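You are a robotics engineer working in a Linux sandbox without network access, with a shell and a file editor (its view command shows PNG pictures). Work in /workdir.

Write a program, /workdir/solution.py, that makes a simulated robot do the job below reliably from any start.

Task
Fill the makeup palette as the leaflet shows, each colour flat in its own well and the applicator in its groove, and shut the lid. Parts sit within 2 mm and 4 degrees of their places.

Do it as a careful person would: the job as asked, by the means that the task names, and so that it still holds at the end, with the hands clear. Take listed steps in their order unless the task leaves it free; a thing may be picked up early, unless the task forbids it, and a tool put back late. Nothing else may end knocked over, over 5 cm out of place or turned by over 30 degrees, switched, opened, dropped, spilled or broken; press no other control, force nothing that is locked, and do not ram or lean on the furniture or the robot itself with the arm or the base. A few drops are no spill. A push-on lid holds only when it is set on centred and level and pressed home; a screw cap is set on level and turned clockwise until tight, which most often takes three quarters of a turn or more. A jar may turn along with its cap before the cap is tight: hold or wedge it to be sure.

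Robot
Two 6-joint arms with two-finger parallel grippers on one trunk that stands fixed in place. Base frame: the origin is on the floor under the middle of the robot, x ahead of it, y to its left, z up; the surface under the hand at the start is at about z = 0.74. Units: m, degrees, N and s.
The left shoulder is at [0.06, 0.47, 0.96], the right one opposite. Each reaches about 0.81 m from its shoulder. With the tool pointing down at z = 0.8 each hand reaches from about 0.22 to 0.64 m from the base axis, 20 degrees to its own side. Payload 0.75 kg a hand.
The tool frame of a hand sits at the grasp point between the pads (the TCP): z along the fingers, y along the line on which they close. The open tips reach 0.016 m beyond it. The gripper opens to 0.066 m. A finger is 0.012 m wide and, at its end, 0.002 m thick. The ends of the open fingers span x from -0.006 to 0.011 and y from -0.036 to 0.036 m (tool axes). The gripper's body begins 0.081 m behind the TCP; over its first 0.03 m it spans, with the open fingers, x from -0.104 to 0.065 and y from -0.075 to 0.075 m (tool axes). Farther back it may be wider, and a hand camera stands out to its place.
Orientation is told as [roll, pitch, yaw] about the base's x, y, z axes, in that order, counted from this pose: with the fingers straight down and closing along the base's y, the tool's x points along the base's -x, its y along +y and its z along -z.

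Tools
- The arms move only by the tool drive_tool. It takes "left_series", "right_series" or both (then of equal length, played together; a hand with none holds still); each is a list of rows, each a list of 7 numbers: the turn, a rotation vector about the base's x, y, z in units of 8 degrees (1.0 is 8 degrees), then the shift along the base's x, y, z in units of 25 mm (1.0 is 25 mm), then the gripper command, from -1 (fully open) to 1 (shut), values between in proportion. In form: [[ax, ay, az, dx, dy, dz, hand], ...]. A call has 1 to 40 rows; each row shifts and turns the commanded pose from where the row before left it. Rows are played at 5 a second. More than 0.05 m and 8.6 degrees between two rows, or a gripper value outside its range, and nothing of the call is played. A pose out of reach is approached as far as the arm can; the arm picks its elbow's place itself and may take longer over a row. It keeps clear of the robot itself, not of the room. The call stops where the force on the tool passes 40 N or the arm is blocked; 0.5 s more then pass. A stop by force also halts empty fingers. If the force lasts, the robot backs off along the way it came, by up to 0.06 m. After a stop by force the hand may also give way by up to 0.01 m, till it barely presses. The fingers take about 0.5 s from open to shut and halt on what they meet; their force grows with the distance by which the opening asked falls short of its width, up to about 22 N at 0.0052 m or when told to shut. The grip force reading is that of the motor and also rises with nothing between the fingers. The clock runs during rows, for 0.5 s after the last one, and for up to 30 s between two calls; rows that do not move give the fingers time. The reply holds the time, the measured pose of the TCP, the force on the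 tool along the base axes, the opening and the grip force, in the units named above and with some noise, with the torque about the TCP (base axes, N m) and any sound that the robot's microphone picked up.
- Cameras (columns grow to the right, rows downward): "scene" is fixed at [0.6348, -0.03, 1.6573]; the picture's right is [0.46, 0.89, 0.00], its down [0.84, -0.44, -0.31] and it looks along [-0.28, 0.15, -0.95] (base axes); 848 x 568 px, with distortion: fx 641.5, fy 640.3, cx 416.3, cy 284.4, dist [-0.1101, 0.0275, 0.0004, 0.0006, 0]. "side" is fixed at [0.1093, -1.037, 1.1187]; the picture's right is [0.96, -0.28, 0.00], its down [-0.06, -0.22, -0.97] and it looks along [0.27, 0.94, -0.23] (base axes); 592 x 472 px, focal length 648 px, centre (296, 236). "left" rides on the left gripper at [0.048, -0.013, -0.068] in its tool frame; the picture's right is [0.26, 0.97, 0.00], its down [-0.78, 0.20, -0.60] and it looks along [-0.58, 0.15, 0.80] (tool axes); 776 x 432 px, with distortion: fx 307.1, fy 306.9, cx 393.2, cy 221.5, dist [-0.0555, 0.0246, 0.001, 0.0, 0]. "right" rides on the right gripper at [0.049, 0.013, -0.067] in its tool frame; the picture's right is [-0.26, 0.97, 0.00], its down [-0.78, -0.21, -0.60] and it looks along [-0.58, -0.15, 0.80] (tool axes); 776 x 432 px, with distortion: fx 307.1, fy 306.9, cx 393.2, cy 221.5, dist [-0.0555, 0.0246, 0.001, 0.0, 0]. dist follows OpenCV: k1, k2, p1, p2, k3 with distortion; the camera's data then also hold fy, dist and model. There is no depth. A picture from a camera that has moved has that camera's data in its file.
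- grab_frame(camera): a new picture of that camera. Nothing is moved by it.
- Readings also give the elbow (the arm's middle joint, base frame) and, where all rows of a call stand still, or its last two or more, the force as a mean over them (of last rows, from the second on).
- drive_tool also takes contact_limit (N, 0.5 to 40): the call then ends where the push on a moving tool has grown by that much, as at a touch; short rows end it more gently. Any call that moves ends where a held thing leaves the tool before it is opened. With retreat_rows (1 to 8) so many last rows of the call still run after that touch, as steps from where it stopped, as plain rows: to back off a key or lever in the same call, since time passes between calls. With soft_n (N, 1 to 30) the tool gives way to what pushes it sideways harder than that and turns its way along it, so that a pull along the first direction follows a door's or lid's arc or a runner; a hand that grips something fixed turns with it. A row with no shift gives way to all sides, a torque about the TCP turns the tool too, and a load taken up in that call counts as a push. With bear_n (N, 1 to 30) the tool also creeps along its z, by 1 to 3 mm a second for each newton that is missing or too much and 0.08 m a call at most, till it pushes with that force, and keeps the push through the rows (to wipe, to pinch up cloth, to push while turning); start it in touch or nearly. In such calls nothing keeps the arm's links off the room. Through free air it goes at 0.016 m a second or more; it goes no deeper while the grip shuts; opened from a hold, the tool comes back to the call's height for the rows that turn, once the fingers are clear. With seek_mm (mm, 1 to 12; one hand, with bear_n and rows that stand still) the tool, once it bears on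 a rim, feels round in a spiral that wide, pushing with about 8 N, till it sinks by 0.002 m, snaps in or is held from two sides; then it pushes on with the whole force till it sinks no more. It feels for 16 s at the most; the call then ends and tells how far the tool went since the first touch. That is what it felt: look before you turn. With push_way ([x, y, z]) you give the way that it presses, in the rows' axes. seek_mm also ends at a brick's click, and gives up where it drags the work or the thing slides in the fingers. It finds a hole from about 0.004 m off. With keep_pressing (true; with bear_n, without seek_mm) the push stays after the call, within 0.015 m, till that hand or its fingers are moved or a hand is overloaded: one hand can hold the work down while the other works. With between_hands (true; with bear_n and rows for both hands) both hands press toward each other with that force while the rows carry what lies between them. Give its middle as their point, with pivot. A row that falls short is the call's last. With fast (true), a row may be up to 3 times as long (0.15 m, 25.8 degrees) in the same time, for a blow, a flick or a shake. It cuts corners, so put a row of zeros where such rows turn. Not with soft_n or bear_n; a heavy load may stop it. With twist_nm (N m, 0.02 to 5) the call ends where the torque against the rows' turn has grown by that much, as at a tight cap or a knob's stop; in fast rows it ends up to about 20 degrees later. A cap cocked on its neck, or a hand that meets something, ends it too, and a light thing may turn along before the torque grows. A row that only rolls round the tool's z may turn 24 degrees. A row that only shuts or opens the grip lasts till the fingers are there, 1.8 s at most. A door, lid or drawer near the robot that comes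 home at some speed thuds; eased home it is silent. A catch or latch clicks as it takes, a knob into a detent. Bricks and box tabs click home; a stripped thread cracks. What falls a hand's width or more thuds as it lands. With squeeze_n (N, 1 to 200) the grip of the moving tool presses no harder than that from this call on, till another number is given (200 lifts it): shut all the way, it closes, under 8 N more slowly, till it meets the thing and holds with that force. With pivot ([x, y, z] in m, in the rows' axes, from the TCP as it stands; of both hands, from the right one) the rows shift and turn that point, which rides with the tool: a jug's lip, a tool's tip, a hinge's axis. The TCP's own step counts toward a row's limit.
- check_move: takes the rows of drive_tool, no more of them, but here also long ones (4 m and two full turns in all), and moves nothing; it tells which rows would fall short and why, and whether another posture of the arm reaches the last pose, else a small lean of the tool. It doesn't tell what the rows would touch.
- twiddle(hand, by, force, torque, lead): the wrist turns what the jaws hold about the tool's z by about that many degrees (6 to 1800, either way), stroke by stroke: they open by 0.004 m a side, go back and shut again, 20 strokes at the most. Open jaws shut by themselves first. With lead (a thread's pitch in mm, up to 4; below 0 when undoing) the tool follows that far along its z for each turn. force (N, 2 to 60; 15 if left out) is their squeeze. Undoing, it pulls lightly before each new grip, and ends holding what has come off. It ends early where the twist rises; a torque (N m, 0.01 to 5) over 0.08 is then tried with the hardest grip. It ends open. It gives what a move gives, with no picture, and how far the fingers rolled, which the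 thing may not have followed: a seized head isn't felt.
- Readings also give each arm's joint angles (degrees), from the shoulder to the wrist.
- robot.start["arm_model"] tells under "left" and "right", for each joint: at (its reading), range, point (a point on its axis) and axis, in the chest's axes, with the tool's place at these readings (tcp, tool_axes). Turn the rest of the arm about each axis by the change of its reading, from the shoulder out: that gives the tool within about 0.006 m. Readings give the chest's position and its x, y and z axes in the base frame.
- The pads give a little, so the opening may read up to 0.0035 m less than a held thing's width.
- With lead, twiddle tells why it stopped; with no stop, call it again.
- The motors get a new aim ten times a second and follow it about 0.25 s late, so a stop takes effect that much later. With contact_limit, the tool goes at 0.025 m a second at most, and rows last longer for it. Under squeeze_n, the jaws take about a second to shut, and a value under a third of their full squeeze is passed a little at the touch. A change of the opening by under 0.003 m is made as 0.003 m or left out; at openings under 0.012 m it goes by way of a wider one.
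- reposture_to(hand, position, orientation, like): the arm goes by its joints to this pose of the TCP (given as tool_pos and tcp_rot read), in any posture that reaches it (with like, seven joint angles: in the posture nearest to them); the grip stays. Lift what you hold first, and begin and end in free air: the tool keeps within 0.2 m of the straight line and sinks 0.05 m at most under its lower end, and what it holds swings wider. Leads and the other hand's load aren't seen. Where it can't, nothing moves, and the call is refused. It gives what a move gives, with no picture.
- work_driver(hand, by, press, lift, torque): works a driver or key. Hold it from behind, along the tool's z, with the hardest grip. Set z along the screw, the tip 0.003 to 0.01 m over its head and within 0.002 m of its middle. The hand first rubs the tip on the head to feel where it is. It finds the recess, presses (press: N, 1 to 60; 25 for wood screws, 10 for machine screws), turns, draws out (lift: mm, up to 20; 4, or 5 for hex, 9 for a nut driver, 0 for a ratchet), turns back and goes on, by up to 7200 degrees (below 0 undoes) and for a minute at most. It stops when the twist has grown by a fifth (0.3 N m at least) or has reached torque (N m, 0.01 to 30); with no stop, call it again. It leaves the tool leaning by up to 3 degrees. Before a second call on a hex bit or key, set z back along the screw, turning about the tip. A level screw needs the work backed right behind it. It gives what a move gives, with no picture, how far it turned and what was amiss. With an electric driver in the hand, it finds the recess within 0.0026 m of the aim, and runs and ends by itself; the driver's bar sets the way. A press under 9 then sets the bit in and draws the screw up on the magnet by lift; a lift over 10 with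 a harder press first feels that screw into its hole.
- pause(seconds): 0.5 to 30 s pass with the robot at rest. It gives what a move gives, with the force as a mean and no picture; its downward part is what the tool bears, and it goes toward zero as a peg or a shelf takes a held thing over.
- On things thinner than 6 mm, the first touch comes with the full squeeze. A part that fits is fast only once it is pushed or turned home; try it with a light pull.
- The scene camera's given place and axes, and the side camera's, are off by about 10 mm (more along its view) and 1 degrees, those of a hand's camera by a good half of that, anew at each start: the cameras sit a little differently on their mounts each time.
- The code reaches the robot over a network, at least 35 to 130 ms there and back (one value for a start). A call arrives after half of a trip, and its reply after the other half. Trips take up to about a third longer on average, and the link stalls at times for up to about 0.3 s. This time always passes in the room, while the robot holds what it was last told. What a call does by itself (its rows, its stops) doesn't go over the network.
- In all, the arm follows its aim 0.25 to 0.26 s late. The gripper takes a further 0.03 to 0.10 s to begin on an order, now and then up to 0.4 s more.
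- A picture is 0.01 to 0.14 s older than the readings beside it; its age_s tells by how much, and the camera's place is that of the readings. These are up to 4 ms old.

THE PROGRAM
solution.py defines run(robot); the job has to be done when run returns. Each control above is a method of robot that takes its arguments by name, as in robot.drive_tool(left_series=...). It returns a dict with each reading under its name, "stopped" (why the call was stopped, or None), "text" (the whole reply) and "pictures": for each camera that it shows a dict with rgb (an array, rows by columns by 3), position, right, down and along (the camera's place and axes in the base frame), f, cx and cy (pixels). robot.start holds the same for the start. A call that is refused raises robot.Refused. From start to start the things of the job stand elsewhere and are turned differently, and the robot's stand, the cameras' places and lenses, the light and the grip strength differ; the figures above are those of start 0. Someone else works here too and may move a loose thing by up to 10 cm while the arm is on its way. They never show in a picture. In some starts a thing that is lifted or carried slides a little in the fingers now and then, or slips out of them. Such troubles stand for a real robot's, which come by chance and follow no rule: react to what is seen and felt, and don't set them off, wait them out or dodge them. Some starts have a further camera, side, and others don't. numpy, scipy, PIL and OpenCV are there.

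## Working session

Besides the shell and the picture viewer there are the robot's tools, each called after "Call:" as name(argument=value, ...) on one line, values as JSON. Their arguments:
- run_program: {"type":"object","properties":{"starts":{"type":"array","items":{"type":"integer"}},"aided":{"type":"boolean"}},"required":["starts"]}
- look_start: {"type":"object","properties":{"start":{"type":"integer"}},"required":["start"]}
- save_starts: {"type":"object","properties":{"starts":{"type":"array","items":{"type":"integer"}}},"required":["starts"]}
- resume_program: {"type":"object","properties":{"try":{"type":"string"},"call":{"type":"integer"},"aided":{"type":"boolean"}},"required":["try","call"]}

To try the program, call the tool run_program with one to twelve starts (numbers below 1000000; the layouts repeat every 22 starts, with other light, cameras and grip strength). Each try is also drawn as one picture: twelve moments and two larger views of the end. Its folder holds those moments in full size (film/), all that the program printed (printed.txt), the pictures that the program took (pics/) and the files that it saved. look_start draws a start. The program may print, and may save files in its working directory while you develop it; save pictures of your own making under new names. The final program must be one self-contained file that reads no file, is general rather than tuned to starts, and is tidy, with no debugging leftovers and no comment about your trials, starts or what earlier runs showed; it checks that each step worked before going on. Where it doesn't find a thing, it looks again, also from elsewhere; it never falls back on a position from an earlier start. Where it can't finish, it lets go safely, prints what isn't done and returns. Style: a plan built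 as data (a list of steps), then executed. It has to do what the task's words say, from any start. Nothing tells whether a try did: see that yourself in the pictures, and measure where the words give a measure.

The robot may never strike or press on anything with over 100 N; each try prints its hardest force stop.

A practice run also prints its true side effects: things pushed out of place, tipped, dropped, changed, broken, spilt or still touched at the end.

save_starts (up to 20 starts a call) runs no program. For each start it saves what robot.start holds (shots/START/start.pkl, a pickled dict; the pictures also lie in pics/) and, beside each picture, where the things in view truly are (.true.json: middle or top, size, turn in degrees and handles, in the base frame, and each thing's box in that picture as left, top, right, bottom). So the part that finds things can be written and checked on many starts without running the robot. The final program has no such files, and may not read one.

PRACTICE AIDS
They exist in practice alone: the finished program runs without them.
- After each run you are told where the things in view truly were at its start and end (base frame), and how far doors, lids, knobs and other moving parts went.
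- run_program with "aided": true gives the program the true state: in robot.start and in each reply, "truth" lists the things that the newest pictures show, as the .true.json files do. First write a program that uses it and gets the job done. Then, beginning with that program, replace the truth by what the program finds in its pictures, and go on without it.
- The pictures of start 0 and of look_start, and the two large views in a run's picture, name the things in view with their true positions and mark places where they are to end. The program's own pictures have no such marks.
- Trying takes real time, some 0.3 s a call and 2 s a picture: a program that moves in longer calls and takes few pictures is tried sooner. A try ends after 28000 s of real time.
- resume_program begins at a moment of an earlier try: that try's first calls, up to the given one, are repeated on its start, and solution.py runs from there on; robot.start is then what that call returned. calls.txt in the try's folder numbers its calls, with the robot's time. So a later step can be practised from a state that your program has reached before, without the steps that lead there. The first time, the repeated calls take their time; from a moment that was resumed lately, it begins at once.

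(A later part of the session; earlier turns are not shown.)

```bash
cd /workdir; cat src/g_job.py
```

```text
# ---------------------------------------------------------------- moving about and finding things

Load = namedtuple("Load", "part stance held source")
ALL_ROUND = range(0, 360, 15)


class Bench:
    """The two arms, which move one at a time, and what is known of the things before them."""

    def __init__(self, robot):
        self.robot, self.arms = robot, [Arm(robot, "left"), Arm(robot, "right")]
        self.parts = [Part(*row) for row in LEAFLET]
        self.sight = Sight(robot, self.arms, self.parts)
        self.table, self.load, self.parked = None, None, set()

    @property
    def room(self):
        return Room(self.table, self.sight.palette)

    def move(self, arm, goal):
        self.parked.discard(arm)
        arm.follow(self.room.route(arm, goal, [carry(self.load.held, self.load.part.hull())] if self.load else []))

    def park(self, *arms):
        for arm in arms:
            if arm not in self.parked:
                self.move(arm, hand_pose(Stance(arm, False, 0, 0), np.array([230, arm.shoulder[1], 980])))
                self.parked.add(arm)

    def travel(self, arm, goal):
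        """Takes a hand to the goal by a clear way, with the other one out of the way."""
        self.park(*(other for other in self.arms if other is not arm))
        self.move(arm, goal)

    def hover(self, options, places, sights):
        """Brings a hand to the first place or another, in the easiest stance from which its camera has the sights."""
        room, best, choice = self.room, np.inf, None
        views = {arm: View(self.robot.start["pictures"][arm.name], arm.mount).hiding(np.eye(4), finger_hulls(50))
                 for arm in self.arms}
        for place, stance in product(places, options):
            cost = room.strain(stance, place, [0]) + norm(place - places[0]) / 80
            if cost < best:
                tool, view = hand_pose(stance, place), views[stance.arm]
                cost += abs(stance.arm.joints_for(tool) - stance.arm.joints).max() / 300
                cost += 3 * (1 - sample(view.free, view.project(inv(tool), sights)[None]).mean())
            if cost < best:
                best, choice = cost, (stance, place)
        if choice is None:
            raise Mishap("no hand reaches there")
        dbg('hover', choice[0].arm.name, choice[0][1:], choice[1] - places[0], round(best, 1), level=2)
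        self.travel(choice[0].arm, hand_pose(*choice))
        return choice[0]

    def hover_over_palette(self, arms, offset, tilt):
        places = self.sight.palette[:3, 3] + offset + grid((0, -60, 60), (0, -60, 60, -120, 120), [0])
        sights = carry(self.sight.palette, grid(np.linspace(-90, 90, 7), np.linspace(-70, 70, 5), [0]))
        return self.hover(stances(arms, ALL_ROUND, [tilt]), places, sights).arm

    def scan(self):
        """Views from the hands' cameras, high over the table."""
        for y in (0, 170, -170, 320, -320):
            sights = grid((350, 450, 550), (y - 100, y, y + 100), [TABLE])
            arm = self.hover(stances(self.arms, ALL_ROUND, [34]), grid((420, 360), [y], [930]), sights).arm
            arm.open_to(FULL_OPENING)
            yield self.sight.view(self.sight.shoot(arm))

    def survey(self, register=False):
        """Looks at the whole table with the hands out of the way."""
        self.park(*self.arms)
        view, found = self.sight.scene_view(register)
        if not found and not self.sight.palette_is_sure:
            fit = next(filter(None, map(self.sight.search_palette, self.scan())), None)
            if fit is None:
                raise Mishap("the palette is nowhere to be seen")
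            self.sight.expect_palette(fit.pose)
        for part in self.parts:
            if part.seated is None and (part.pose is None or register):
                part.pose = self.sight.search_part(view, part, np.array([*WORK_MIDDLE, RAIL_LEVEL]), 400)
                dbg(part.name, None if part.pose is None else part.pose[:3, 3], level=1 + (part.pose is not None))
        rows = [part.pose[0, 3] for part in self.parts if part.pose is not None] or [self.sight.palette[0, 3]]
        self.table = Table(view, self.sight.palette, self.table.last_row if self.table else np.median(rows) + 55)
        return view

    def calibrate(self, arm):
        """Learns where the camera sits from the fingers, and the joints' errors from looks at the palette."""
        self.hover_over_palette([arm], (-50, -60 * arm.side, 110), 26)
        shots = []
        for width in (24, 45, FULL_OPENING):
            arm.open_to(width)
            shots.append(self.sight.shoot(arm))
        mount = fit_mount(shots)
        if mount is None:
            raise Mishap(f"the {arm.name} fingers don't show clearly")
        arm.mount = mount
        self.sight.see_palette(shots[-1], from_afar=True)
        for offset, tilt in (((-30, -70 * arm.side, 50), 12), ((-30, -20 * arm.side, 40), 38)):
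            self.hover_over_palette([arm], offset, tilt)
            self.sight.see_palette(self.sight.shoot(arm))

    def locate_palette(self):
        """Finds the palette again if it was not where it was expected."""
        if self.sight.palette_is_sure:
            return
        self.survey()
        calibrated = [arm for arm in self.arms if arm.mount is not arm.stated_mount]
        if len(calibrated) == 2:
            arm = self.hover_over_palette(calibrated, (-50, 0, 110), 26)
            arm.open_to(FULL_OPENING)
            self.sight.see_palette(self.sight.shoot(arm), from_afar=True)
            self.survey(register=True)

    def locate_part(self, part):
        self.survey()
        if part.pose is None:
            finds = (self.sight.search_part(view, part, np.r_[view.pose[:2, 3], RAIL_LEVEL], 220) for view in self.scan())
            part.pose = next((found for found in finds if found is not None), None)
        if part.pose is None:
            part.not_at = []
            raise Mishap(f"the {part.name} is nowhere to be seen")


# ---------------------------------------------------------------- the job

# Straight walls by which the palette can be pinched: middle, direction, thickness, and the wells beside them.
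WALLS = [((58, 26), 0, 8.7, {"highlighter", "blusher"}), ((58, -10), 0, 8.7, {"blusher", "bronzer"}),
         ((87.7, 8), 90, 14.0, {"blusher"}), ((87.7, -28), 90, 14.0, {"bronzer"}),
         ((-35, -66), 0, 9.8, {"applicator"}), ((35, -66), 0, 9.8, {"applicator"})]


class Job(Bench):
    """The steps of the job. Each checks its outcome and raises Mishap where it has to be done again."""

    # ---- the palette's place

    def all_in_reach(self, palette):
        room, left = Room(self.table, palette), [part for part in self.parts if part.seated is None]
        return (all(room.is_easy(self.arms, part, palette @ part.seat) for part in reversed(left))
                and all(room.is_easy(self.arms, part, part.pose) for part in left if part.pose is not None))

    def best_pinch(self, goal):
        """The easiest wall and stance for drawing the palette to the goal: strain, wall, thickness, stance."""
        start, filled = self.sight.palette, {part.name for part in self.parts if part.seated is not None}
        rooms, best = (self.room, Room(self.table, goal)), (np.inf,)
        for middle, direction, thickness, wells in WALLS:
            wall = np.array([*middle, -GRIP_DEPTH])
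            for stance in stances(self.arms, [] if wells & filled else [direction, direction + 180], TILTS[:4]):
                strain = sum(room.strain(stance._replace(heading=stance.heading + yaw_of(frame)), carry(frame, wall))
                             for room, frame in zip(rooms, (start, goal)))
                best = min(best, (strain, wall, thickness, stance), key=lambda choice: choice[0])
        return best

    def better_place(self):
        """The nearest pose of the palette, over bare table, in which all that is left to do is within easy reach."""
        start, rim = self.sight.palette, outline(PALETTE_HALF, spacing=8)[0]
        moves = grid(np.arange(-160, 41, 20), np.arange(-60, 61, 20), [0], [0], [0], (0, -12, 12, -24, 24))
        for move in sorted(moves, key=lambda move: norm(move * (1, 1, 0, 0, 0, 2.5))):
            way = [nudge(share * move, start[:3, 3]) @ start for share in np.linspace(0.2, 1, 5)]
            if min(self.table.gap(carry(frame, rim)) for frame in way) > 9 and self.all_in_reach(way[-1]):
                if self.best_pinch(way[-1])[0] < 12:
                    return way[-1]
        raise Mishap("there is no better place for the palette")

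    def bring_palette_near(self):
        """Where a well can't be reached, pinches a wall of the palette and draws it along the table."""
        self.locate_palette()
        if self.all_in_reach(self.sight.palette):
            return
        goal = self.better_place()
        strain, wall, thickness, stance = self.best_pinch(goal)
        dbg('shift', step_of(inv(self.sight.palette) @ goal), goal[:2, 3], round(strain, 1), wall, stance.arm.name, stance[1:])
        arm = stance.arm

        def pinching(palette, height):
            return hand_pose(stance._replace(heading=stance.heading + yaw_of(palette)), carry(palette, wall) + height * UP)

        self.travel(arm, pinching(self.sight.palette, 30))
        arm.open_to(thickness + 20)
        self.sight.see_palette(self.sight.shoot(arm))
        arm.go_straight(pinching(self.sight.palette, 11), 7)
        self.sight.see_palette(self.sight.shoot(arm))
        arm.open_to(thickness + (6 if wall[1] < -60 else 12))
        missing = arm.sink(grip_point(stance), carry(self.sight.palette, wall), 1.4, GRIP_DEPTH + 1)
        arm.open_to(0)
        dbg('pinch', missing, arm.width)
        if missing[2] < -2 or not thickness - 4.5 < arm.width < thickness + 2:
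            raise Mishap("the fingers missed the palette's wall")
        self.sight.palette_is_sure = False
        arm.go_straight(pinching(goal, 0), 5)
        arm.relax()
        arm.open_to(thickness + 5)
        arm.rise_to(TRAVEL_LEVEL)
        self.sight.expect_palette(goal)
        self.locate_palette()
        dbg('shifted', step_of(inv(goal) @ self.sight.palette))
        if apart(self.sight.palette, goal) > 15:
            raise Mishap("the palette didn't come along")

    # ---- the parts

    def fill(self, part):
        """Brings the part into its well, by way of the bare table where no one grasp will do."""
        if part.seated is not None:
            return
        self.locate_palette()
        if part.pose is None:
            self.locate_part(part)
        if apart(part.pose, self.sight.palette @ part.seat) < 8 and self.examine(part):
            return
        for _ in range(3):
            if part.pose is None:
                self.locate_part(part)
            grasp = self.approach(part)
            self.take(part, grasp.take)
            if off_palette(self.sight.palette, grasp.target[:3, 3]) < 0:
                self.insert(part, grasp.give)
                if self.examine(part, grasp.give):
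                    return
                raise Mishap(f"the {part.name} doesn't lie flat in its well")
            self.set_down(grasp.give, grasp.target)
            part.tried = []
        raise Mishap(f"the {part.name} didn't get to its well")

    def bare_spots(self, part):
        """Poses for the part on the bare table, well apart, the nearest to its way first."""
        middle, margin = (part.pose + self.sight.palette @ part.seat)[:3, 3] / 2, part.half[0] + 32
        others = [other.pose[:3, 3] for other in self.parts if other.pose is not None and other is not part]
        places, chosen = grid(np.arange(290, 560, 20), np.arange(-340, 341, 20), [TABLE + PART_HEIGHT]), []
        for place in places[norm(places - middle, axis=1).argsort()]:
            if (len(chosen) < 6 and min(self.table.gap([place]), off_palette(self.sight.palette, place)) > margin
                    and all(norm(place - other) > 80 for other in others + chosen)):
                chosen.append(place)
        return [pose(place, rot_z(yaw)) for place in chosen for yaw in range(0, 180, 180 if part.half == ROUND else 30)]

    def next_grasp(self, part):
        """The grasp that takes the part to its well, or else to a spot from where a second grasp does."""
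        on_palette = off_palette(self.sight.palette, part.pose[:3, 3]) < 0
        best = self.room.best_grasp(self.arms, part, part.pose, self.sight.palette @ part.seat)
        if on_palette or best.strain > 6:
            self.survey()
            room, least = self.room, np.inf if on_palette else best.strain
            for spot in self.bare_spots(part):
                first = room.best_grasp(self.arms, part, part.pose, spot)
                total = first.strain + 3
                if total < least:
                    total += room.best_grasp(self.arms, part, spot, self.sight.palette @ part.seat).strain
                if total < least:
                    best, least = first, total
            if least == np.inf:
                self.bring_palette_near()
                raise Mishap(f"no hand can bring the {part.name} to its well")
        return best

    def approach(self, part):
        """Brings a hand over the part and returns the grasp that suits where it is seen from there."""
        for _ in range(3):
            planned, grasp = part.pose, self.next_grasp(part)
            stance = grasp.take
            dbg('grasp', part.name, stance.arm.name, np.round(stance[1:]), np.round(grasp.give[1:]), round(grasp.strain, 1), grasp.target[:3, 3])
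            part.tried.append(stance)
            self.travel(stance.arm, hand_pose(stance, planned[:3, 3] + 30 * UP))
            stance.arm.open_to(part.width_across(planned, stance.heading) + 16)
            self.sight.see_part(self.sight.shoot(stance.arm), part, first=True)
            turn = yaw_of(inv(planned) @ part.twin(part.pose, yaw_of(planned)))
            if apart(part.pose, planned) < 12 and abs(turn) < 10:
                return grasp._replace(take=stance._replace(heading=stance.heading + turn))
            part.tried.pop()
        raise Mishap(f"the {part.name} doesn't stay in one place")

    def take(self, part, stance):
        """Grips the part by its upper half, or as low as it gets on the palette, and lifts it."""
        arm, point, before = stance.arm, grip_point(stance), part.pose
        arm.go_straight(hand_pose(stance, before[:3, 3] + 8 * UP), 8)
        self.sight.see_part(self.sight.shoot(arm), part, first=False)
        if apart(part.pose, before) > 8:
            raise Mishap(f"the {part.name} has moved")
        top, width = part.pose[:3, 3], part.width_across(part.pose, stance.heading)
        goal = top - GRIP_DEPTH * UP
        if off_palette(self.sight.palette, top) < 0:
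            goal[2] = TABLE + PALETTE_HEIGHT + 0.6
        arm.open_to(width + 9)
        for last in (False, False, True):
            missing = arm.sink(point, goal, 1.4, top[2] - goal[2] - 1)
            if last or (abs(missing[2]) < 1.3 and norm(missing[:2]) < 2.2):
                break
            dbg('again', missing)
            arm.go_straight(hand_pose(stance, top + 6 * UP), 8)
        arm.relax()
        if carry(arm.tool, point)[2] > top[2] - 1.2:
            raise Mishap(f"the fingers don't get round the {part.name}")
        arm.open_to(0)
        dbg('grip', missing, 'now', goal - carry(arm.tool, point), 'width', round(arm.width, 1))
        quarter = 0 if part.half == ROUND else 90 * round(wrap(yaw_of(part.pose) - stance.heading) / 90)
        held = inv(arm.tool) @ pose(top, rot_z(stance.heading + quarter))
        held[1, 3] = 0
        self.load, part.pose, part.not_at = Load(part, stance, held, part.pose), None, []
        self.check_grip()
        arm.rise_to(TRAVEL_LEVEL)
        self.check_grip()

    def check_grip(self):
        part, stance, held, _ = self.load
        if not -4.5 < stance.arm.width - 2 * part.half[int(abs(held[1, 1]) > 0.7)] < 1.5:
            raise Mishap(f"the {part.name} is not squarely between the fingers")

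    def poised(self, stance, target, height):
        """The tool pose, as near to the stance as can be, that holds the load level at this height over the target."""
        frame = self.load.part.twin(target, yaw_of(hand_pose(stance, UP) @ self.load.held))
        return pose(height * UP) @ frame @ inv(self.load.held)

    def release(self, arm):
        self.load = None
        arm.open_to(arm.width + 7)
        arm.rise_to(TRAVEL_LEVEL)

    def set_down(self, stance, target):
        """Lays the load on the table or back on its rails."""
        arm, part, held = stance.arm, self.load.part, self.load.held
        self.travel(arm, self.poised(stance, target, TRAVEL_LEVEL + 3 - target[2, 3]))
        self.check_grip()
        arm.go_straight(self.poised(stance, target, 8), 7)
        missing = arm.sink(held[:3, 3], target[:3, 3] + UP, 2.0, 2)
        rest = arm.press(held[:3, 3], target[2, 3] - 1)
        dbg('set down', missing, round(rest - target[2, 3], 1))
        self.release(arm)
        part.pose = target

    def look_at_load(self):
        """Looks where the load sits in the fingers and where the palette lies."""
        self.check_grip()
        part, stance, held, _ = self.load
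        shot = self.sight.shoot(stance.arm)
        self.load = self.load._replace(held=self.sight.see_held(shot, part, held))
        self.sight.see_palette(shot, [carry(self.load.held, part.hull(1))])

    def insert(self, part, stance):
        """Lowers the load into its well and lets go only once it has entered."""
        arm = stance.arm
        self.travel(arm, self.poised(stance, self.sight.palette @ part.seat, WELL_DEPTH + 22))
        self.look_at_load()
        for _ in range(4):
            arm.go_straight(self.poised(stance, self.sight.palette @ part.seat, WELL_DEPTH + 6), 6)
            self.look_at_load()
            base, brim = carry(self.load.held, -PART_HEIGHT * UP), (self.sight.palette @ part.well)[:3, 3]
            depth = min(carry(arm.tool, grip_point(stance))[2] - carry(arm.tool, base)[2], WELL_DEPTH)
            missing = arm.sink(base, brim - 0.8 * UP, 0.8, 1.6)
            entered = brim[2] - arm.press(base, brim[2] - depth + 0.3)
            dbg('at release: free', round(depth, 1), 'missing', missing, 'entered', round(entered, 1))
            dbg('truth', part)
            if entered > min(2.0, depth - 1.2):
                return self.release(arm)
        raise Mishap(f"the {part.name} doesn't go into its well")

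    def examine(self, part, stance=None):
        """Looks at the well from two places and tells whether the part lies flat in it."""
        seat = self.sight.palette @ part.seat
        over, sights = seat[:3, 3] + 30 * UP, carry(seat, part.outline(2)[0])
        if stance is None:
            stance = self.hover(stances(self.arms, ALL_ROUND, (18, 34)), [over], sights)
        stance.arm.open_to(50)
        views = [self.sight.palette_view(self.sight.shoot(stance.arm), part)]
        asides = np.array([(-45, 0, 10), (-30, 35, 10), (-30, -35, 10), (35, 0, 25), (0, 0, 55)])
        self.hover([stance], over + asides @ rot_z(stance.heading).T, sights)
        views.append(self.sight.palette_view(self.sight.shoot(stance.arm), part))
        lie = lie_of(part, views)
        dbg('truth', part)
        if lie is not None and sits_flat(part, lie):
            part.seated, part.pose = lie, None
        else:
            part.pose = None if lie is None else levelled(self.sight.palette @ lie, (self.sight.palette @ lie)[2, 3])
        return part.seated is not None

    def inspect(self):
        """Looks over the filled palette, and more closely at any part that doesn't show in its well."""
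        view = self.survey()
        view.pose, doubtful = inv(self.sight.palette) @ view.pose, []
        for part in self.parts:
            if part.seated is not None:
                fit = fit_edges({view: partial(part_edges, part)}, part.seated, (2, 2, 0.1, 0.1, 0.1, 1), (3, 2))
                dbg('inspect', part.name, round(fit.support, 2), round(apart(fit.pose, part.seated), 1), shows(view, part, fit), level=2)
                if not shows(view, part, fit) or apart(fit.pose, part.seated) > 4:
                    doubtful.append(part)
        for part in self.parts:
            if part in doubtful:
                dbg('doubtful', part.name)
                part.seated, part.pose = None, self.sight.palette @ part.seat
            self.fill(part)

    # ---- the lid

    def best_hook(self):
        """The stance in which the fingers lie most nearly along the open lid, and where along its edge they hook."""
        palette, room, best = self.sight.palette, Room(self.table), (np.inf,)
        for stance, along in product(stances(self.arms, ALL_ROUND), (-60, -30, 0, 30, 60)):
            crossing = hand_pose(stance, UP)[:3, 2] @ lid_frame(palette, LID_OPEN)[:3, 2]
            way = [behind_lid(palette, stance, along, back) for back in (55, 0)]
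            way += [on_lid(palette, angle, along) for angle in (LID_OPEN, 80, 44)]
            cost = (crossing / 0.35) ** 2 + (along / 100) ** 2
            if cost < best[0]:
                cost += sum(room.strain(stance, place, [0]) for place in way) / 3
            if cost < best[0] and self.room.gaps(hand_pose(stance, way[1]))[:-1].min() > 8:
                best = cost, stance, along
        if best[0] == np.inf:
            raise Mishap("no hand reaches behind the lid")
        dbg('hook', round(best[0], 1), best[1].arm.name, best[1][1:], best[2])
        return best[1:]

    def shut_lid(self):
        """Tips the lid with the shut fingertips till it sinks by itself; the catch clicks as it takes."""
        self.locate_palette()
        palette, (stance, along) = self.sight.palette, self.best_hook()
        arm = stance.arm
        arm.open_to(0)
        self.travel(arm, hand_pose(stance, behind_lid(palette, stance, along, 55)))
        arm.go_straight(hand_pose(stance, behind_lid(palette, stance, along, 0)), 10)
        arm.clicked = False
        arm.follow([arm.joints_for(hand_pose(stance, on_lid(palette, angle, along))) for angle in range(112, 42, -3)])
        arm.play(arm.rest(15))
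        dbg('lid', arm.clicked, ROBOT.truth.get('palette lid', {}).get('now'))
        if not arm.clicked:
            self.press_lid()

    def press_lid(self):
        """Presses on a front corner of the lid, which tells by its height whether it is down."""
        self.survey()
        corners = carry(self.sight.palette, [(75, -56, 30), (-75, -56, 30)])
        stance = self.hover(stances(self.arms, ALL_ROUND), corners, corners)
        arm, point = stance.arm, grip_point(stance)
        arm.open_to(0)
        arm.clicked = False
        arm.sink(point, np.r_[carry(arm.tool, point)[:2], TABLE + PALETTE_HEIGHT + 2], 4, 0)
        height = arm.press(point, TABLE + PALETTE_HEIGHT) - TABLE - PALETTE_HEIGHT
        arm.rise_to(TRAVEL_LEVEL)
        dbg('lid height', height, arm.clicked)
        if not arm.clicked and not 6 < height < 11:
            raise Mishap("the lid is not shut")

    # ---- after a mishap, and at the end

    def let_go(self):
        """Puts back what is still held, or failing that lowers it where it is, and lifts the hands off the work."""
        if self.load is not None:
            part, stance, held, source = self.load
            try:
                self.check_grip()
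                stance.arm.rise_to(TRAVEL_LEVEL)
                self.set_down(stance, source)
            except Mishap:
                if stance.arm.width > part.half[1]:
                    place = carry(stance.arm.tool, held[:3, 3])
                    stance.arm.sink(held[:3, 3], np.r_[place[:2], TABLE + PART_HEIGHT], 10, 0)
                self.release(stance.arm)
        for arm in self.arms:
            if arm not in self.parked:
                if arm.grip == 1:
                    arm.open_to(arm.width + 6)
                arm.rise_to(TRAVEL_LEVEL)

    def clear_hands(self):
        self.let_go()
        self.park(*self.arms)


def on_lid(palette, angle, along):
    """A place on the outer face of the lid, near its free edge."""
    return carry(lid_frame(palette, angle), (along, 18 - LID_LENGTH, 3))


def behind_lid(palette, stance, along, back):
    """Where the fingertips stand to hook the open lid, drawn back along the fingers by so much."""
    lid, fingers = lid_frame(palette, LID_OPEN), hand_pose(stance, UP)[:3, 2]
    outward = unit(lid[:3, 2] - (lid[:3, 2] @ fingers) * fingers)
    return carry(lid, (along, -LID_LENGTH, 0)) + 16 * outward + (22 - back) * fingers


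# ---------------------------------------------------------------- the plan

Step = namedtuple("Step", "name action essential")     # without an essential step the later ones make no sense
TRIES = 6


def make_plan(job):
    return [
        Step("find the palette and the parts", job.survey, True),
        *(Step(f"calibrate the {arm.name} arm", partial(job.calibrate, arm), True) for arm in reversed(job.arms)),
        Step("set the scene camera right", partial(job.survey, register=True), True),
        Step("bring the palette within reach", job.bring_palette_near, False),
        *(Step(f"put the {part.name} in its place", partial(job.fill, part), False) for part in job.parts),
        Step("check that every part lies in its place", job.inspect, True),
        Step("shut the lid", job.shut_lid, True),
    ]


def carry_out(job, step):
    """Tries a step till it works, setting things straight in between, and tells whether it did."""
    for attempt in range(TRIES):
        try:
            job.let_go()
            if attempt:
                job.locate_palette()
            step.action()
            return True
        except Exception as trouble:
            dbg('MISHAP', repr(trouble) if isinstance(trouble, Mishap) else _tb.format_exc())
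            print(f"{step.name}: {trouble}")
    return False


def run(robot):
    job = Job(robot)
    plan, not_done = make_plan(job), []
    for number, step in enumerate(plan):
        if not carry_out(job, step):
            not_done.append(step.name)
            if step.essential:
                not_done += [later.name for later in plan[number + 1:]]
                break
    if not carry_out(job, Step("clear the hands", job.clear_hands, True)):
        not_done.append("clear the hands")
    print("Not done: " + "; ".join(not_done) if not_done else "The palette is filled and shut.")
```

```bash
cd /workdir; cat src/d_arm.py src/e_sight.py
```

```text
# ---------------------------------------------------------------- the arms

UPPER_ARM, FOREARM, HAND, BEND = 305.94, 300.0, 199.7, 11.31
JOINT_LOW, JOINT_HIGH = np.array([-160, -90, 25, -160, 12, -172]), np.array([160, 69.5, 165, 160, 122, 172])
FRICTION_BAND = np.array([0.27, 0.8, 0.5, 0.2, 0.2, 0.2])
POINTING_DOWN = np.diag([-1.0, 1, -1])
TIP = np.array([3.8, 0, 15.5])
FULL_OPENING = 66.0


class Mishap(Exception):
    """A step didn't work out, but may be tried again."""


class Arm:
    """One arm. Joint angles are those that the motors read; tool poses are the true ones, as far as known."""

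    def __init__(self, robot, name):
        self.robot, self.name, self.reading = robot, name, robot.start
        self.side = 1 if name == "right" else -1
        self.shoulder = np.array([60.0, -470 * self.side, 960])
        self.errors = np.zeros(15)      # the shoulder's shift and turn, the joints' offsets, the camera's turn
        self.stated_mount = inv(self.read_pose()) @ stated_pose(robot.start["pictures"][name])
        self.mount = self.stated_mount
        self.command, self.grip, self.clicked = None, -1.0, False
        self.sag, self.stuck = np.array([0, -1, -0.5, 0, 0, 0]), np.zeros(6, bool)

    def forward(self, joints):
        base, shoulder, elbow, twist, pitch, roll = joints
        upper = rot_z(self.side * base) @ rot_y(shoulder + BEND)
        fore = upper @ rot_y(elbow - BEND)
        hand = fore @ rot_z(self.side * twist) @ rot_y(pitch) @ rot_z(self.side * roll)
        return pose(self.shoulder + UPPER_ARM * upper[:, 2] + FOREARM * fore[:, 2] + HAND * hand[:, 2], hand)

    def inverse(self, tool):
        x, y, z = wrist = tool[:3, 3] - HAND * tool[:3, 2] - self.shoulder
        span = np.clip(norm(wrist), 50, UPPER_ARM + FOREARM - 0.01)
        base = np.degrees(np.arctan2(y, x))
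        shoulder = np.degrees(np.arctan2(np.hypot(x, y), z)
                              - np.arccos((UPPER_ARM ** 2 + span ** 2 - FOREARM ** 2) / (2 * UPPER_ARM * span))) - BEND
        elbow = np.degrees(np.arccos((span ** 2 - UPPER_ARM ** 2 - FOREARM ** 2) / (2 * UPPER_ARM * FOREARM))) + BEND
        hand = (rot_z(base) @ rot_y(shoulder + elbow)).T @ tool[:3, :3]
        twist, pitch, roll = np.degrees([np.arctan2(hand[1, 2], hand[0, 2]), np.arccos(np.clip(hand[2, 2], -1, 1)),
                                         np.arctan2(hand[2, 1], -hand[2, 0])])
        return np.array([self.side * base, shoulder, elbow, self.side * twist, pitch, self.side * roll])

    def tool_at(self, joints, errors=None):
        errors = self.errors if errors is None else errors
        return nudge(errors[:6], self.shoulder) @ self.forward(joints + errors[6:12])

    def camera_at(self, joints, errors=None):
        errors = self.errors if errors is None else errors
        return self.tool_at(joints, errors) @ nudge(np.r_[0, 0, 0, errors[12:]], TIP) @ self.mount

    def joints_for(self, tool):
        return self.inverse(inv(nudge(self.errors[:6], self.shoulder)) @ tool) - self.errors[6:12]

    def read_pose(self):
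        turn = Rotation.from_euler("xyz", self.reading[self.name + "_tcp_rot"], degrees=True).as_matrix()
        return pose(1000 * np.asarray(self.reading[self.name + "_tool_pos"]), turn @ POINTING_DOWN)

    @property
    def joints(self):
        return self.inverse(self.read_pose())

    @property
    def tool(self):
        return self.tool_at(self.joints)

    @property
    def width(self):
        return 1000 * self.reading[self.name + "_width"]

    def anchor(self):
        """Rows are steps from the commanded pose, which no reading tells: this sets it to a known one."""
        self.command, self.way = self.forward(self.joints + self.sag), np.zeros(6)
        angles = Rotation.from_matrix(self.command[:3, :3] @ POINTING_DOWN).as_euler("xyz", degrees=True)
        with suppress(self.robot.Refused):
            self.reading = self.robot.reposture_to(hand=self.name, position=list(self.command[:3, 3] / 1000),
                                                   orientation=list(angles),
                                                   like=list(self.reading[self.name + "_joint angles"]))

    def play(self, rows):
        for first in range(0, len(rows), 40):
            self.reading = self.robot.drive_tool(**{self.name + "_series": rows[first:first + 40]})
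            self.clicked |= "click" in str(self.reading.get("heard"))
            if self.reading["stopped"]:
                self.command = None
                raise Mishap(f"the {self.name} arm was stopped: {self.reading['stopped']}")

    def rows_to(self, joints):
        goal = self.forward(joints)
        turn, shift = turn_of(goal[:3, :3] @ self.command[:3, :3].T), goal[:3, 3] - self.command[:3, 3]
        count = int(max(norm(turn) / 8.3, norm(shift) / 48)) + 1
        self.command = goal
        return [[*(turn / 8 / count), *(shift / 25 / count), self.grip]] * count

    def line(self, start, end, stride=24):
        """Joint angles that take the fingertips straight from one pose to another, slower toward both ends."""
        first, last = self.joints_for(start), self.joints_for(end)
        tips = carry(start, TIP), carry(end, TIP)
        size = max(norm(tips[1] - tips[0]) / stride, abs(last - first).max() / 6)
        path = []
        for share in 0.5 - 0.5 * np.cos(np.linspace(0, np.pi, int(np.ceil(1.6 * size + 2 * size ** 0.5)) + 1)[1:]):
            tool = self.tool_at(first + share * (last - first))
            path.append(self.joints_for(pose(tips[0] + share * (tips[1] - tips[0]) - carry(tool, TIP)) @ tool))
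        return path

    def can_follow(self, path):
        low, high = np.minimum(JOINT_LOW, self.joints - 1), np.maximum(JOINT_HIGH, self.joints + 1)
        return np.all((path >= low) & (path <= high)) and abs(np.diff([self.joints, *path], axis=0)).max() < 20

    def follow(self, path):
        """Goes through these joint angles, each joint's command leading by its friction."""
        if self.command is None:
            self.anchor()
        rows, previous = [], self.joints
        for joints in path:
            self.way = np.where(abs(joints - previous) > 0.02, np.sign(joints - previous), self.way)
            rows += self.rows_to(joints + self.sag + self.way * FRICTION_BAND)
            previous = joints
        self.play(rows + self.rest(1))
        short = previous - self.joints
        if abs(short).max() > 4:
            self.command = None
            raise Mishap(f"the {self.name} arm fell short")
        self.sag = np.clip(self.sag + 0.6 * short, -2.5, 2.5)

    def go_straight(self, goal, stride=24):
        path = self.line(self.tool, goal, stride)
        if not self.can_follow(path):
            raise Mishap(f"the {self.name} arm can't go straight there")
        self.follow(path)

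    def rise_to(self, level):
        """Lifts the fingertips straight up to the level, if they are lower."""
        below = level - carry(self.tool, TIP)[2]
        if below > 3:
            self.follow(self.line(self.tool, pose(below * UP) @ self.tool, 7))

    def creep(self, point, step):
        """A small step of a point on the tool, made with the three upper joints, which slip less than the wrist."""
        start = self.joints
        slopes = jacobian(lambda upper: carry(self.tool_at(np.r_[upper, start[3:]]), point), start[:3])
        change = np.linalg.solve(slopes, step)
        if step[2] <= 0 and change[1] < 0:      # turning the shoulder back would shake the whole arm
            change = np.insert(np.linalg.solve(slopes[:2, ::2], step[:2]), 1, 0)
        change = np.r_[change * (abs(change) * norm(slopes, axis=0) > 0.3), 0, 0, 0]
        way = np.where(change == 0, self.way, np.sign(change))
        push = np.maximum(0.65 * abs(change), 0.1 * (self.stuck & (way == self.way))) * np.sign(change)
        aim = self.inverse(self.command) + push + 0.75 * (way - self.way) * FRICTION_BAND
        aim = start + self.sag + np.clip(aim - start - self.sag, -FRICTION_BAND - 0.9, FRICTION_BAND + 0.9)
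        self.play(self.rows_to(aim) + self.rest(2))
        self.way, self.stuck = way, (change != 0) & (abs(self.joints - start) < 0.03)

    def relax(self):
        """Takes all lead off the command, so that friction holds the arm where it is."""
        self.way = np.zeros(6)
        self.play(self.rows_to(self.joints + self.sag) + self.rest(1))

    def sink(self, point, goal, tolerance, gate):
        """Lowers a point on the tool to the goal, or till it rests on something, and returns what is still missing.

        It passes the height gate over the goal only while it is within tolerance sideways."""
        previous, idle = np.inf, 0
        for _ in range(40):
            missing = goal - carry(self.tool, point)
            aside, height = norm(missing[:2]), -missing[2]
            dbg('sink', missing, self.inverse(self.command) - self.joints - self.sag, level=2)
            may_drop = aside < tolerance or height > gate + 1.5
            idle, previous = (idle + may_drop) * (abs(height - previous) < 0.25), height
            if height < -0.8 or (height < 0.5 and aside < 1.5 * tolerance) or idle > 5:
                break
            self.creep(point, np.r_[missing[:2], -may_drop * np.clip(height, 0, max(1.3, 0.5 * (height - gate)))])
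        return missing

    def press(self, point, level):
        """Pushes a point on the tool lightly down toward the level and returns the height at which it rests."""
        for _ in range(3):
            height = carry(self.tool, point)[2] - level
            dbg('press', round(height, 2), level=2)
            if height > 0.6:
                self.creep(point, (0, 0, -min(height + 0.5, 4)))
        self.relax()
        return carry(self.tool, point)[2]

    def rest(self, count):
        return [[0, 0, 0, 0, 0, 0, self.grip]] * count

    def open_to(self, width):
        self.grip = float(np.clip(1 - 2 * width / FULL_OPENING, -1, 1))
        self.play(self.rest(4))


# ---------------------------------------------------------------- where things truly are

ARM_DOUBT = np.r_[1, 1, 1, 0.2, 0.2, 0.2, 1, 1, 1, 2, 2, 2, 0.4, 0.4, 0.4]
LOOK_DOUBT = np.array([0.25, 0.25, 0.25, 0.12, 0.12, 0.12])

Shot = namedtuple("Shot", "arm picture joints width")


class Calibration:
    """A Kalman filter over the errors of both arms and the poses of the palette and of one part."""

    def __init__(self, arms):
        self.arms, self.frames, self.doubts = arms, {}, {}
        self.slots = {"left": np.r_[0:15], "right": np.r_[15:30], "palette": np.r_[30:36], "part": np.r_[36:42]}
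        self.covariance = np.diag(np.r_[ARM_DOUBT, ARM_DOUBT, np.ones(12)] ** 2)

    def expect(self, name, frame, doubt):
        """Forgets what was known of this thing's pose."""
        slot = self.slots[name]
        self.covariance[slot] = self.covariance[:, slot] = 0
        self.covariance[slot, slot], self.frames[name], self.doubts[name] = np.square(doubt), frame, doubt

    def loosen(self, name, doubt):
        self.covariance[self.slots[name], self.slots[name]] += np.square(doubt)

    def learn(self, shot, name, fit, depth_doubt):
        """Takes in a pose that was fitted to a hand's picture. One that is far off means that the thing has moved."""
        arm, used = shot.arm, np.r_[self.slots[shot.arm.name], self.slots[name]]
        seen = inv(arm.camera_at(shot.joints)) @ fit.pose
        ray = np.r_[inv(seen)[:3, 3], 0, 0, 0] * depth_doubt
        noise = inv(fit.information + 1e-4 * np.eye(6)) + np.diag(LOOK_DOUBT ** 2) + np.outer(ray, ray)

        def mismatch(step):
            camera = arm.camera_at(shot.joints, arm.errors + step[:15])
            return step_of(inv(self.frames[name] @ nudge(step[15:])) @ camera @ seen)

        def linearised():
            slopes = np.zeros((6, len(self.covariance)))
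            slopes[:, used] = jacobian(mismatch, np.zeros(21))
            return slopes, mismatch(np.zeros(21))

        slopes, miss = linearised()
        if miss @ np.linalg.solve(slopes @ self.covariance @ slopes.T + noise, miss) > 40:
            dbg('moved', name, miss)
            self.expect(name, self.frames[name] @ nudge(miss * (1, 1, 0, 0, 0, 1)), self.doubts[name])
            slopes, miss = linearised()
        gain = self.covariance @ slopes.T @ inv(slopes @ self.covariance @ slopes.T + noise)
        change, kept = -gain @ miss, np.eye(len(gain)) - gain @ slopes
        self.covariance = kept @ self.covariance @ kept.T + gain @ noise @ gain.T
        for each in self.arms:
            each.errors = each.errors + change[self.slots[each.name]]
        for each, frame in self.frames.items():
            self.frames[each] = frame @ nudge(change[self.slots[each]])
        return arm.camera_at(shot.joints) @ seen


def fit_mount(shots):
    """The camera's pose on the gripper, from pictures of the fingers at several openings; None if they don't show."""
    arm, shifts = shots[0].arm, grid(*[np.arange(-14, 15, 2)] * 2, np.arange(-12, 13, 4))
    views = {View(shot.picture, arm.stated_mount): partial(finger_edges, shot.width) for shot in shots}
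    guesses = [guess for view, model in views.items() for guess in likely_poses(view, [np.eye(4)], model, shifts, 3, 2)]
    fits = [fit_edges(views, guess, (4, 4, 4, 0.6, 0.6, 0.6), (10, 8, 5, 3, 3), TIP) for guess in guesses]
    best = max(fits, key=lambda fit: fit.count)
    dbg('mount', [round(f.support, 2) for f in fits], step_of(best.pose))
    return inv(best.pose) @ arm.stated_mount if best.support > 0.6 else None


class Sight:
    """Takes the pictures and keeps what they have shown."""

    def __init__(self, robot, arms, parts):
        self.robot, self.parts, self.calibration = robot, parts, Calibration(arms)
        self.scene_pose, self.gains = stated_pose(robot.start["pictures"]["scene"]), {}
        self.palette, self.palette_is_sure = None, False

    def shoot(self, arm):
        picture = self.robot.grab_frame(camera=arm.name)["pictures"][arm.name]
        return Shot(arm, picture, arm.inverse(stated_pose(picture) @ inv(arm.stated_mount)), arm.width)

    def view(self, shot, hidden=()):
        """The view of a hand's camera without the fingers and without these further bodies in the tool frame."""
        view = View(shot.picture, shot.arm.camera_at(shot.joints), self.gains.get(shot.arm.name, np.ones(3)))
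        return view.hiding(shot.arm.tool_at(shot.joints), [*finger_hulls(shot.width), *hidden])

    def balance(self, camera, view, palette):
        """The palette's known colour tells each camera's colour cast."""
        seen = view.colour_at(palette, grid(np.arange(-86, 30, 36), (-46, -10, 26, 62), [0]))
        if camera not in self.gains and seen is not None:
            self.gains[camera] = view.gain * PALETTE_COLOUR / seen

    # ---- the palette

    def best_palette(self, view, guesses, spread, reaches, needed):
        views = {view: partial(palette_edges, self.parts)}
        fits = [fit_edges(views, guess, spread, reaches, tolerance=0.4 + 0.4 * reaches[-1]) for guess in guesses]
        best = max(fits, key=lambda fit: fit.count * fit.support ** 2)
        dbg('palette fit', round(best.support, 2), best.count, level=2)
        return best if best.support > needed and best.count > 70 else None

    def search_palette(self, view, spread=(10, 10, 15, 1, 1, 5)):
        """Looks for the palette anywhere and turned any way."""
        searches = palette_guesses(view, self.parts, np.array([*WORK_MIDDLE, TABLE + PALETTE_HEIGHT]), 350)
        fits = (self.best_palette(view, guesses, spread, (6, 4, 3, 2), 0.7) for guesses in searches)
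        return next(filter(None, fits), None)

    def expect_palette(self, frame):
        self.palette, self.palette_is_sure = levelled(frame, TABLE + PALETTE_HEIGHT), False
        self.calibration.expect("palette", self.palette, (20, 20, 0.3, 0.1, 0.1, 3))

    def scene_view(self, register):
        """A view from the scene camera, and whether it shows the palette.

        With register the palette's known pose sets the camera's pose right, unless it has plainly moved."""
        picture = self.robot.grab_frame(camera="scene")["pictures"]["scene"]
        view, first = View(picture, self.scene_pose), self.palette is None
        fit = self.search_palette(view) if first or register else self.search_palette(view, (10, 10, 1, 0.2, 0.2, 5))
        if fit:
            self.balance("scene", view, fit.pose)
            change = None if first else step_of(inv(self.palette) @ fit.pose)
            dbg('scene palette', round(fit.support, 2), change)
            moved = first or norm(change[:2]) > (40 if register else 7) or abs(change[5]) > 4
            if moved:
                self.expect_palette(fit.pose)
            if first or (register and not moved):
                self.scene_pose = self.palette @ inv(fit.pose) @ self.scene_pose
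        return View(picture, self.scene_pose, self.gains.get("scene", np.ones(3))), fit is not None

    def see_palette(self, shot, hidden=(), from_afar=False):
        """Fits the palette at or near its place. A close view may mistake one well for the next, so it looks no farther."""
        view, expected = self.view(shot, hidden), self.palette
        fit = self.best_palette(view, [expected], (4, 4, 4, 1.5, 1.5, 1.5), (8, 5, 3, 3), 0.85)
        for reach, swing, needed in ((45, 9, 0.85), (120, 24, 0.75)) if from_afar else ((12, 6, 0.62),):
            if not fit:
                frames = [expected @ pose(rotation=rot_z(yaw)) for yaw in range(-swing, swing + 1, 3)]
                shifts = grid(*[np.arange(-reach, reach + 1, 3)] * 2, [0])
                guesses = likely_poses(view, frames, partial(palette_edges, self.parts), shifts, 3.5, 5)
                spread = (10, 10, 10, 3, 3, 3) if from_afar else (4, 4, 4, 1.5, 1.5, 1.5)
                fit = self.best_palette(view, [expected, *guesses], spread, (10, 6, 6, 3, 3), needed)
        if not fit:
            self.palette_is_sure = False
            raise Mishap("the palette is not where it was")
        self.palette_is_sure |= from_afar
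        self.balance(shot.arm.name, view, fit.pose)
        self.calibration.loosen("palette", (0.2, 0.2, 0, 0, 0, 0.1))
        self.palette = self.calibration.learn(shot, "palette", fit, 0.002)
        dbg('palette', round(fit.support, 2), fit.count, step_of(inv(expected) @ self.palette), level=1 + (fit.support > 0.85 and apart(expected, self.palette) < 2))

    # ---- the parts

    def search_part(self, view, part, centre, radius):
        """The part's pose, not at a place that has proved empty or that is another part's; None if it isn't seen."""
        barred = part.not_at + [self.palette @ other.seat for other in self.parts if other.seated is not None]
        finds = part_finds(view, part, centre, radius)
        return next((found for found in finds if all(apart(found, place) > 6 for place in barred)), None)

    def see_part(self, shot, part, first):
        """Finds a part that lies at or near where it is expected, and refines its pose look by look."""
        view, expected = self.view(shot), part.pose
        finds = (self.search_part(view, part, expected[:3, 3], radius) for radius in (20, 120))
        found = next((frame for frame in finds if frame is not None), None)
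        if found is None:
            part.pose, part.not_at = None, [expected]
            raise Mishap(f"the {part.name} is not where it was")
        if first:
            level = min((RAIL_LEVEL, TABLE + PART_HEIGHT), key=lambda level: abs(level - found[2, 3]))
            if abs(level - found[2, 3]) < 5 and lean_of(found) < 3 and off_palette(self.palette, found[:3, 3]) > 0:
                self.calibration.expect("part", levelled(found, level), (20, 20, 0.4, 0.3, 0.3, 20))
            else:
                self.calibration.expect("part", found, (20, 20, 10, 15, 15, 20))
        start = part.twin(found, yaw_of(self.calibration.frames["part"]))
        fit = fit_edges({view: partial(part_edges, part)}, start, (5, 5, 5, 1, 1, 3), (3, 3))
        seen = self.calibration.learn(shot, "part", fit, 0.012)
        part.pose = levelled(self.calibration.frames["part"], self.calibration.frames["part"][2, 3])
        dbg('part', part.name, round(fit.support, 2), 'found', step_of(inv(expected) @ found)[:3], 'lean', round(lean_of(found), 1), 'residual', step_of(inv(part.pose) @ seen), 'z', round(part.pose[2, 3], 1), level=1 + (fit.support > 0.8 and norm((found - expected)[:3, 3]) < 6))

    def see_held(self, shot, part, expected):
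        """The held part's pose in the tool frame. It may have slid and swung, but the pads keep it in their middle."""
        tool, view = shot.arm.tool_at(shot.joints), self.view(shot)
        across, views = abs(expected[1, :3]) > 0.7, {view: partial(part_edges, part)}
        starts = [tool @ expected]
        for guess in part_guesses(view, part, starts[0][:3, 3], 15, 1, 1.0):
            starts.append(pose((guess - starts[0])[:3, 3]) @ starts[0])
        fits = []
        for slide, swing in ((0.3, 0.5), (3, 6)):
            spread = np.r_[np.where(across, 0.5, (4, 4, slide)), np.where(across, swing, (0.3, 0.3, 1.5))]
            tries = [fit_edges(views, start, spread, (10, 6, 3, 3)) for start in starts]
            fits.append(max(tries, key=lambda fit: fit.count))
        best = fits[int(fits[0].support < 0.7 and fits[1].support > fits[0].support + 0.2)]
        dbg('held', [(round(f.support, 2), f.count, step_of(inv(tool @ expected) @ f.pose)) for f in fits], level=1 + (best is fits[0] and best.support > 0.7))
        return inv(tool) @ best.pose if best.support > 0.5 else expected

    def palette_view(self, shot, doubtful):
        """The shot as a view in the palette's frame; the part that is in doubt has no say in where the palette is."""
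        seat = inv(shot.arm.tool_at(shot.joints)) @ self.palette @ doubtful.seat
        self.see_palette(shot, [carry(seat, doubtful.hull(3))])
        view = self.view(shot)
        view.pose = inv(self.palette) @ view.pose
        return view


def lie_of(part, views):
    """The part's pose at its well, from several views in the palette's frame; None if it isn't there."""
    raised, models = part.seat @ pose(3 * UP), {view: partial(part_edges, part) for view in views}
    starts = [part.seat, raised] + part_guesses(views[0], part, raised[:3, 3], 12, 1, 1.0)
    fits = [fit_edges(models, start, (3, 3, 3, 6, 6, 3), (10, 6, 3, 3)) for start in starts]
    best = max(fits, key=lambda fit: fit.count)
    dbg('lie', part.name, round(best.support, 2), best.count, step_of(inv(part.seat) @ best.pose), 'highest', round(carry(inv(part.seat) @ best.pose, part.outline()[0])[:, 2].max(), 1))
    return best.pose if best.support > 0.55 and any(has_colour(view, part, best.pose) for view in views) else None


def sits_flat(part, lie):
    offset = inv(part.seat) @ part.twin(lie, 0)
    highest = carry(offset, part.outline()[0])[:, 2].max()
    return norm(offset[:2, 3]) < 2 and abs(yaw_of(offset)) < 4 and highest < 2.8
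```

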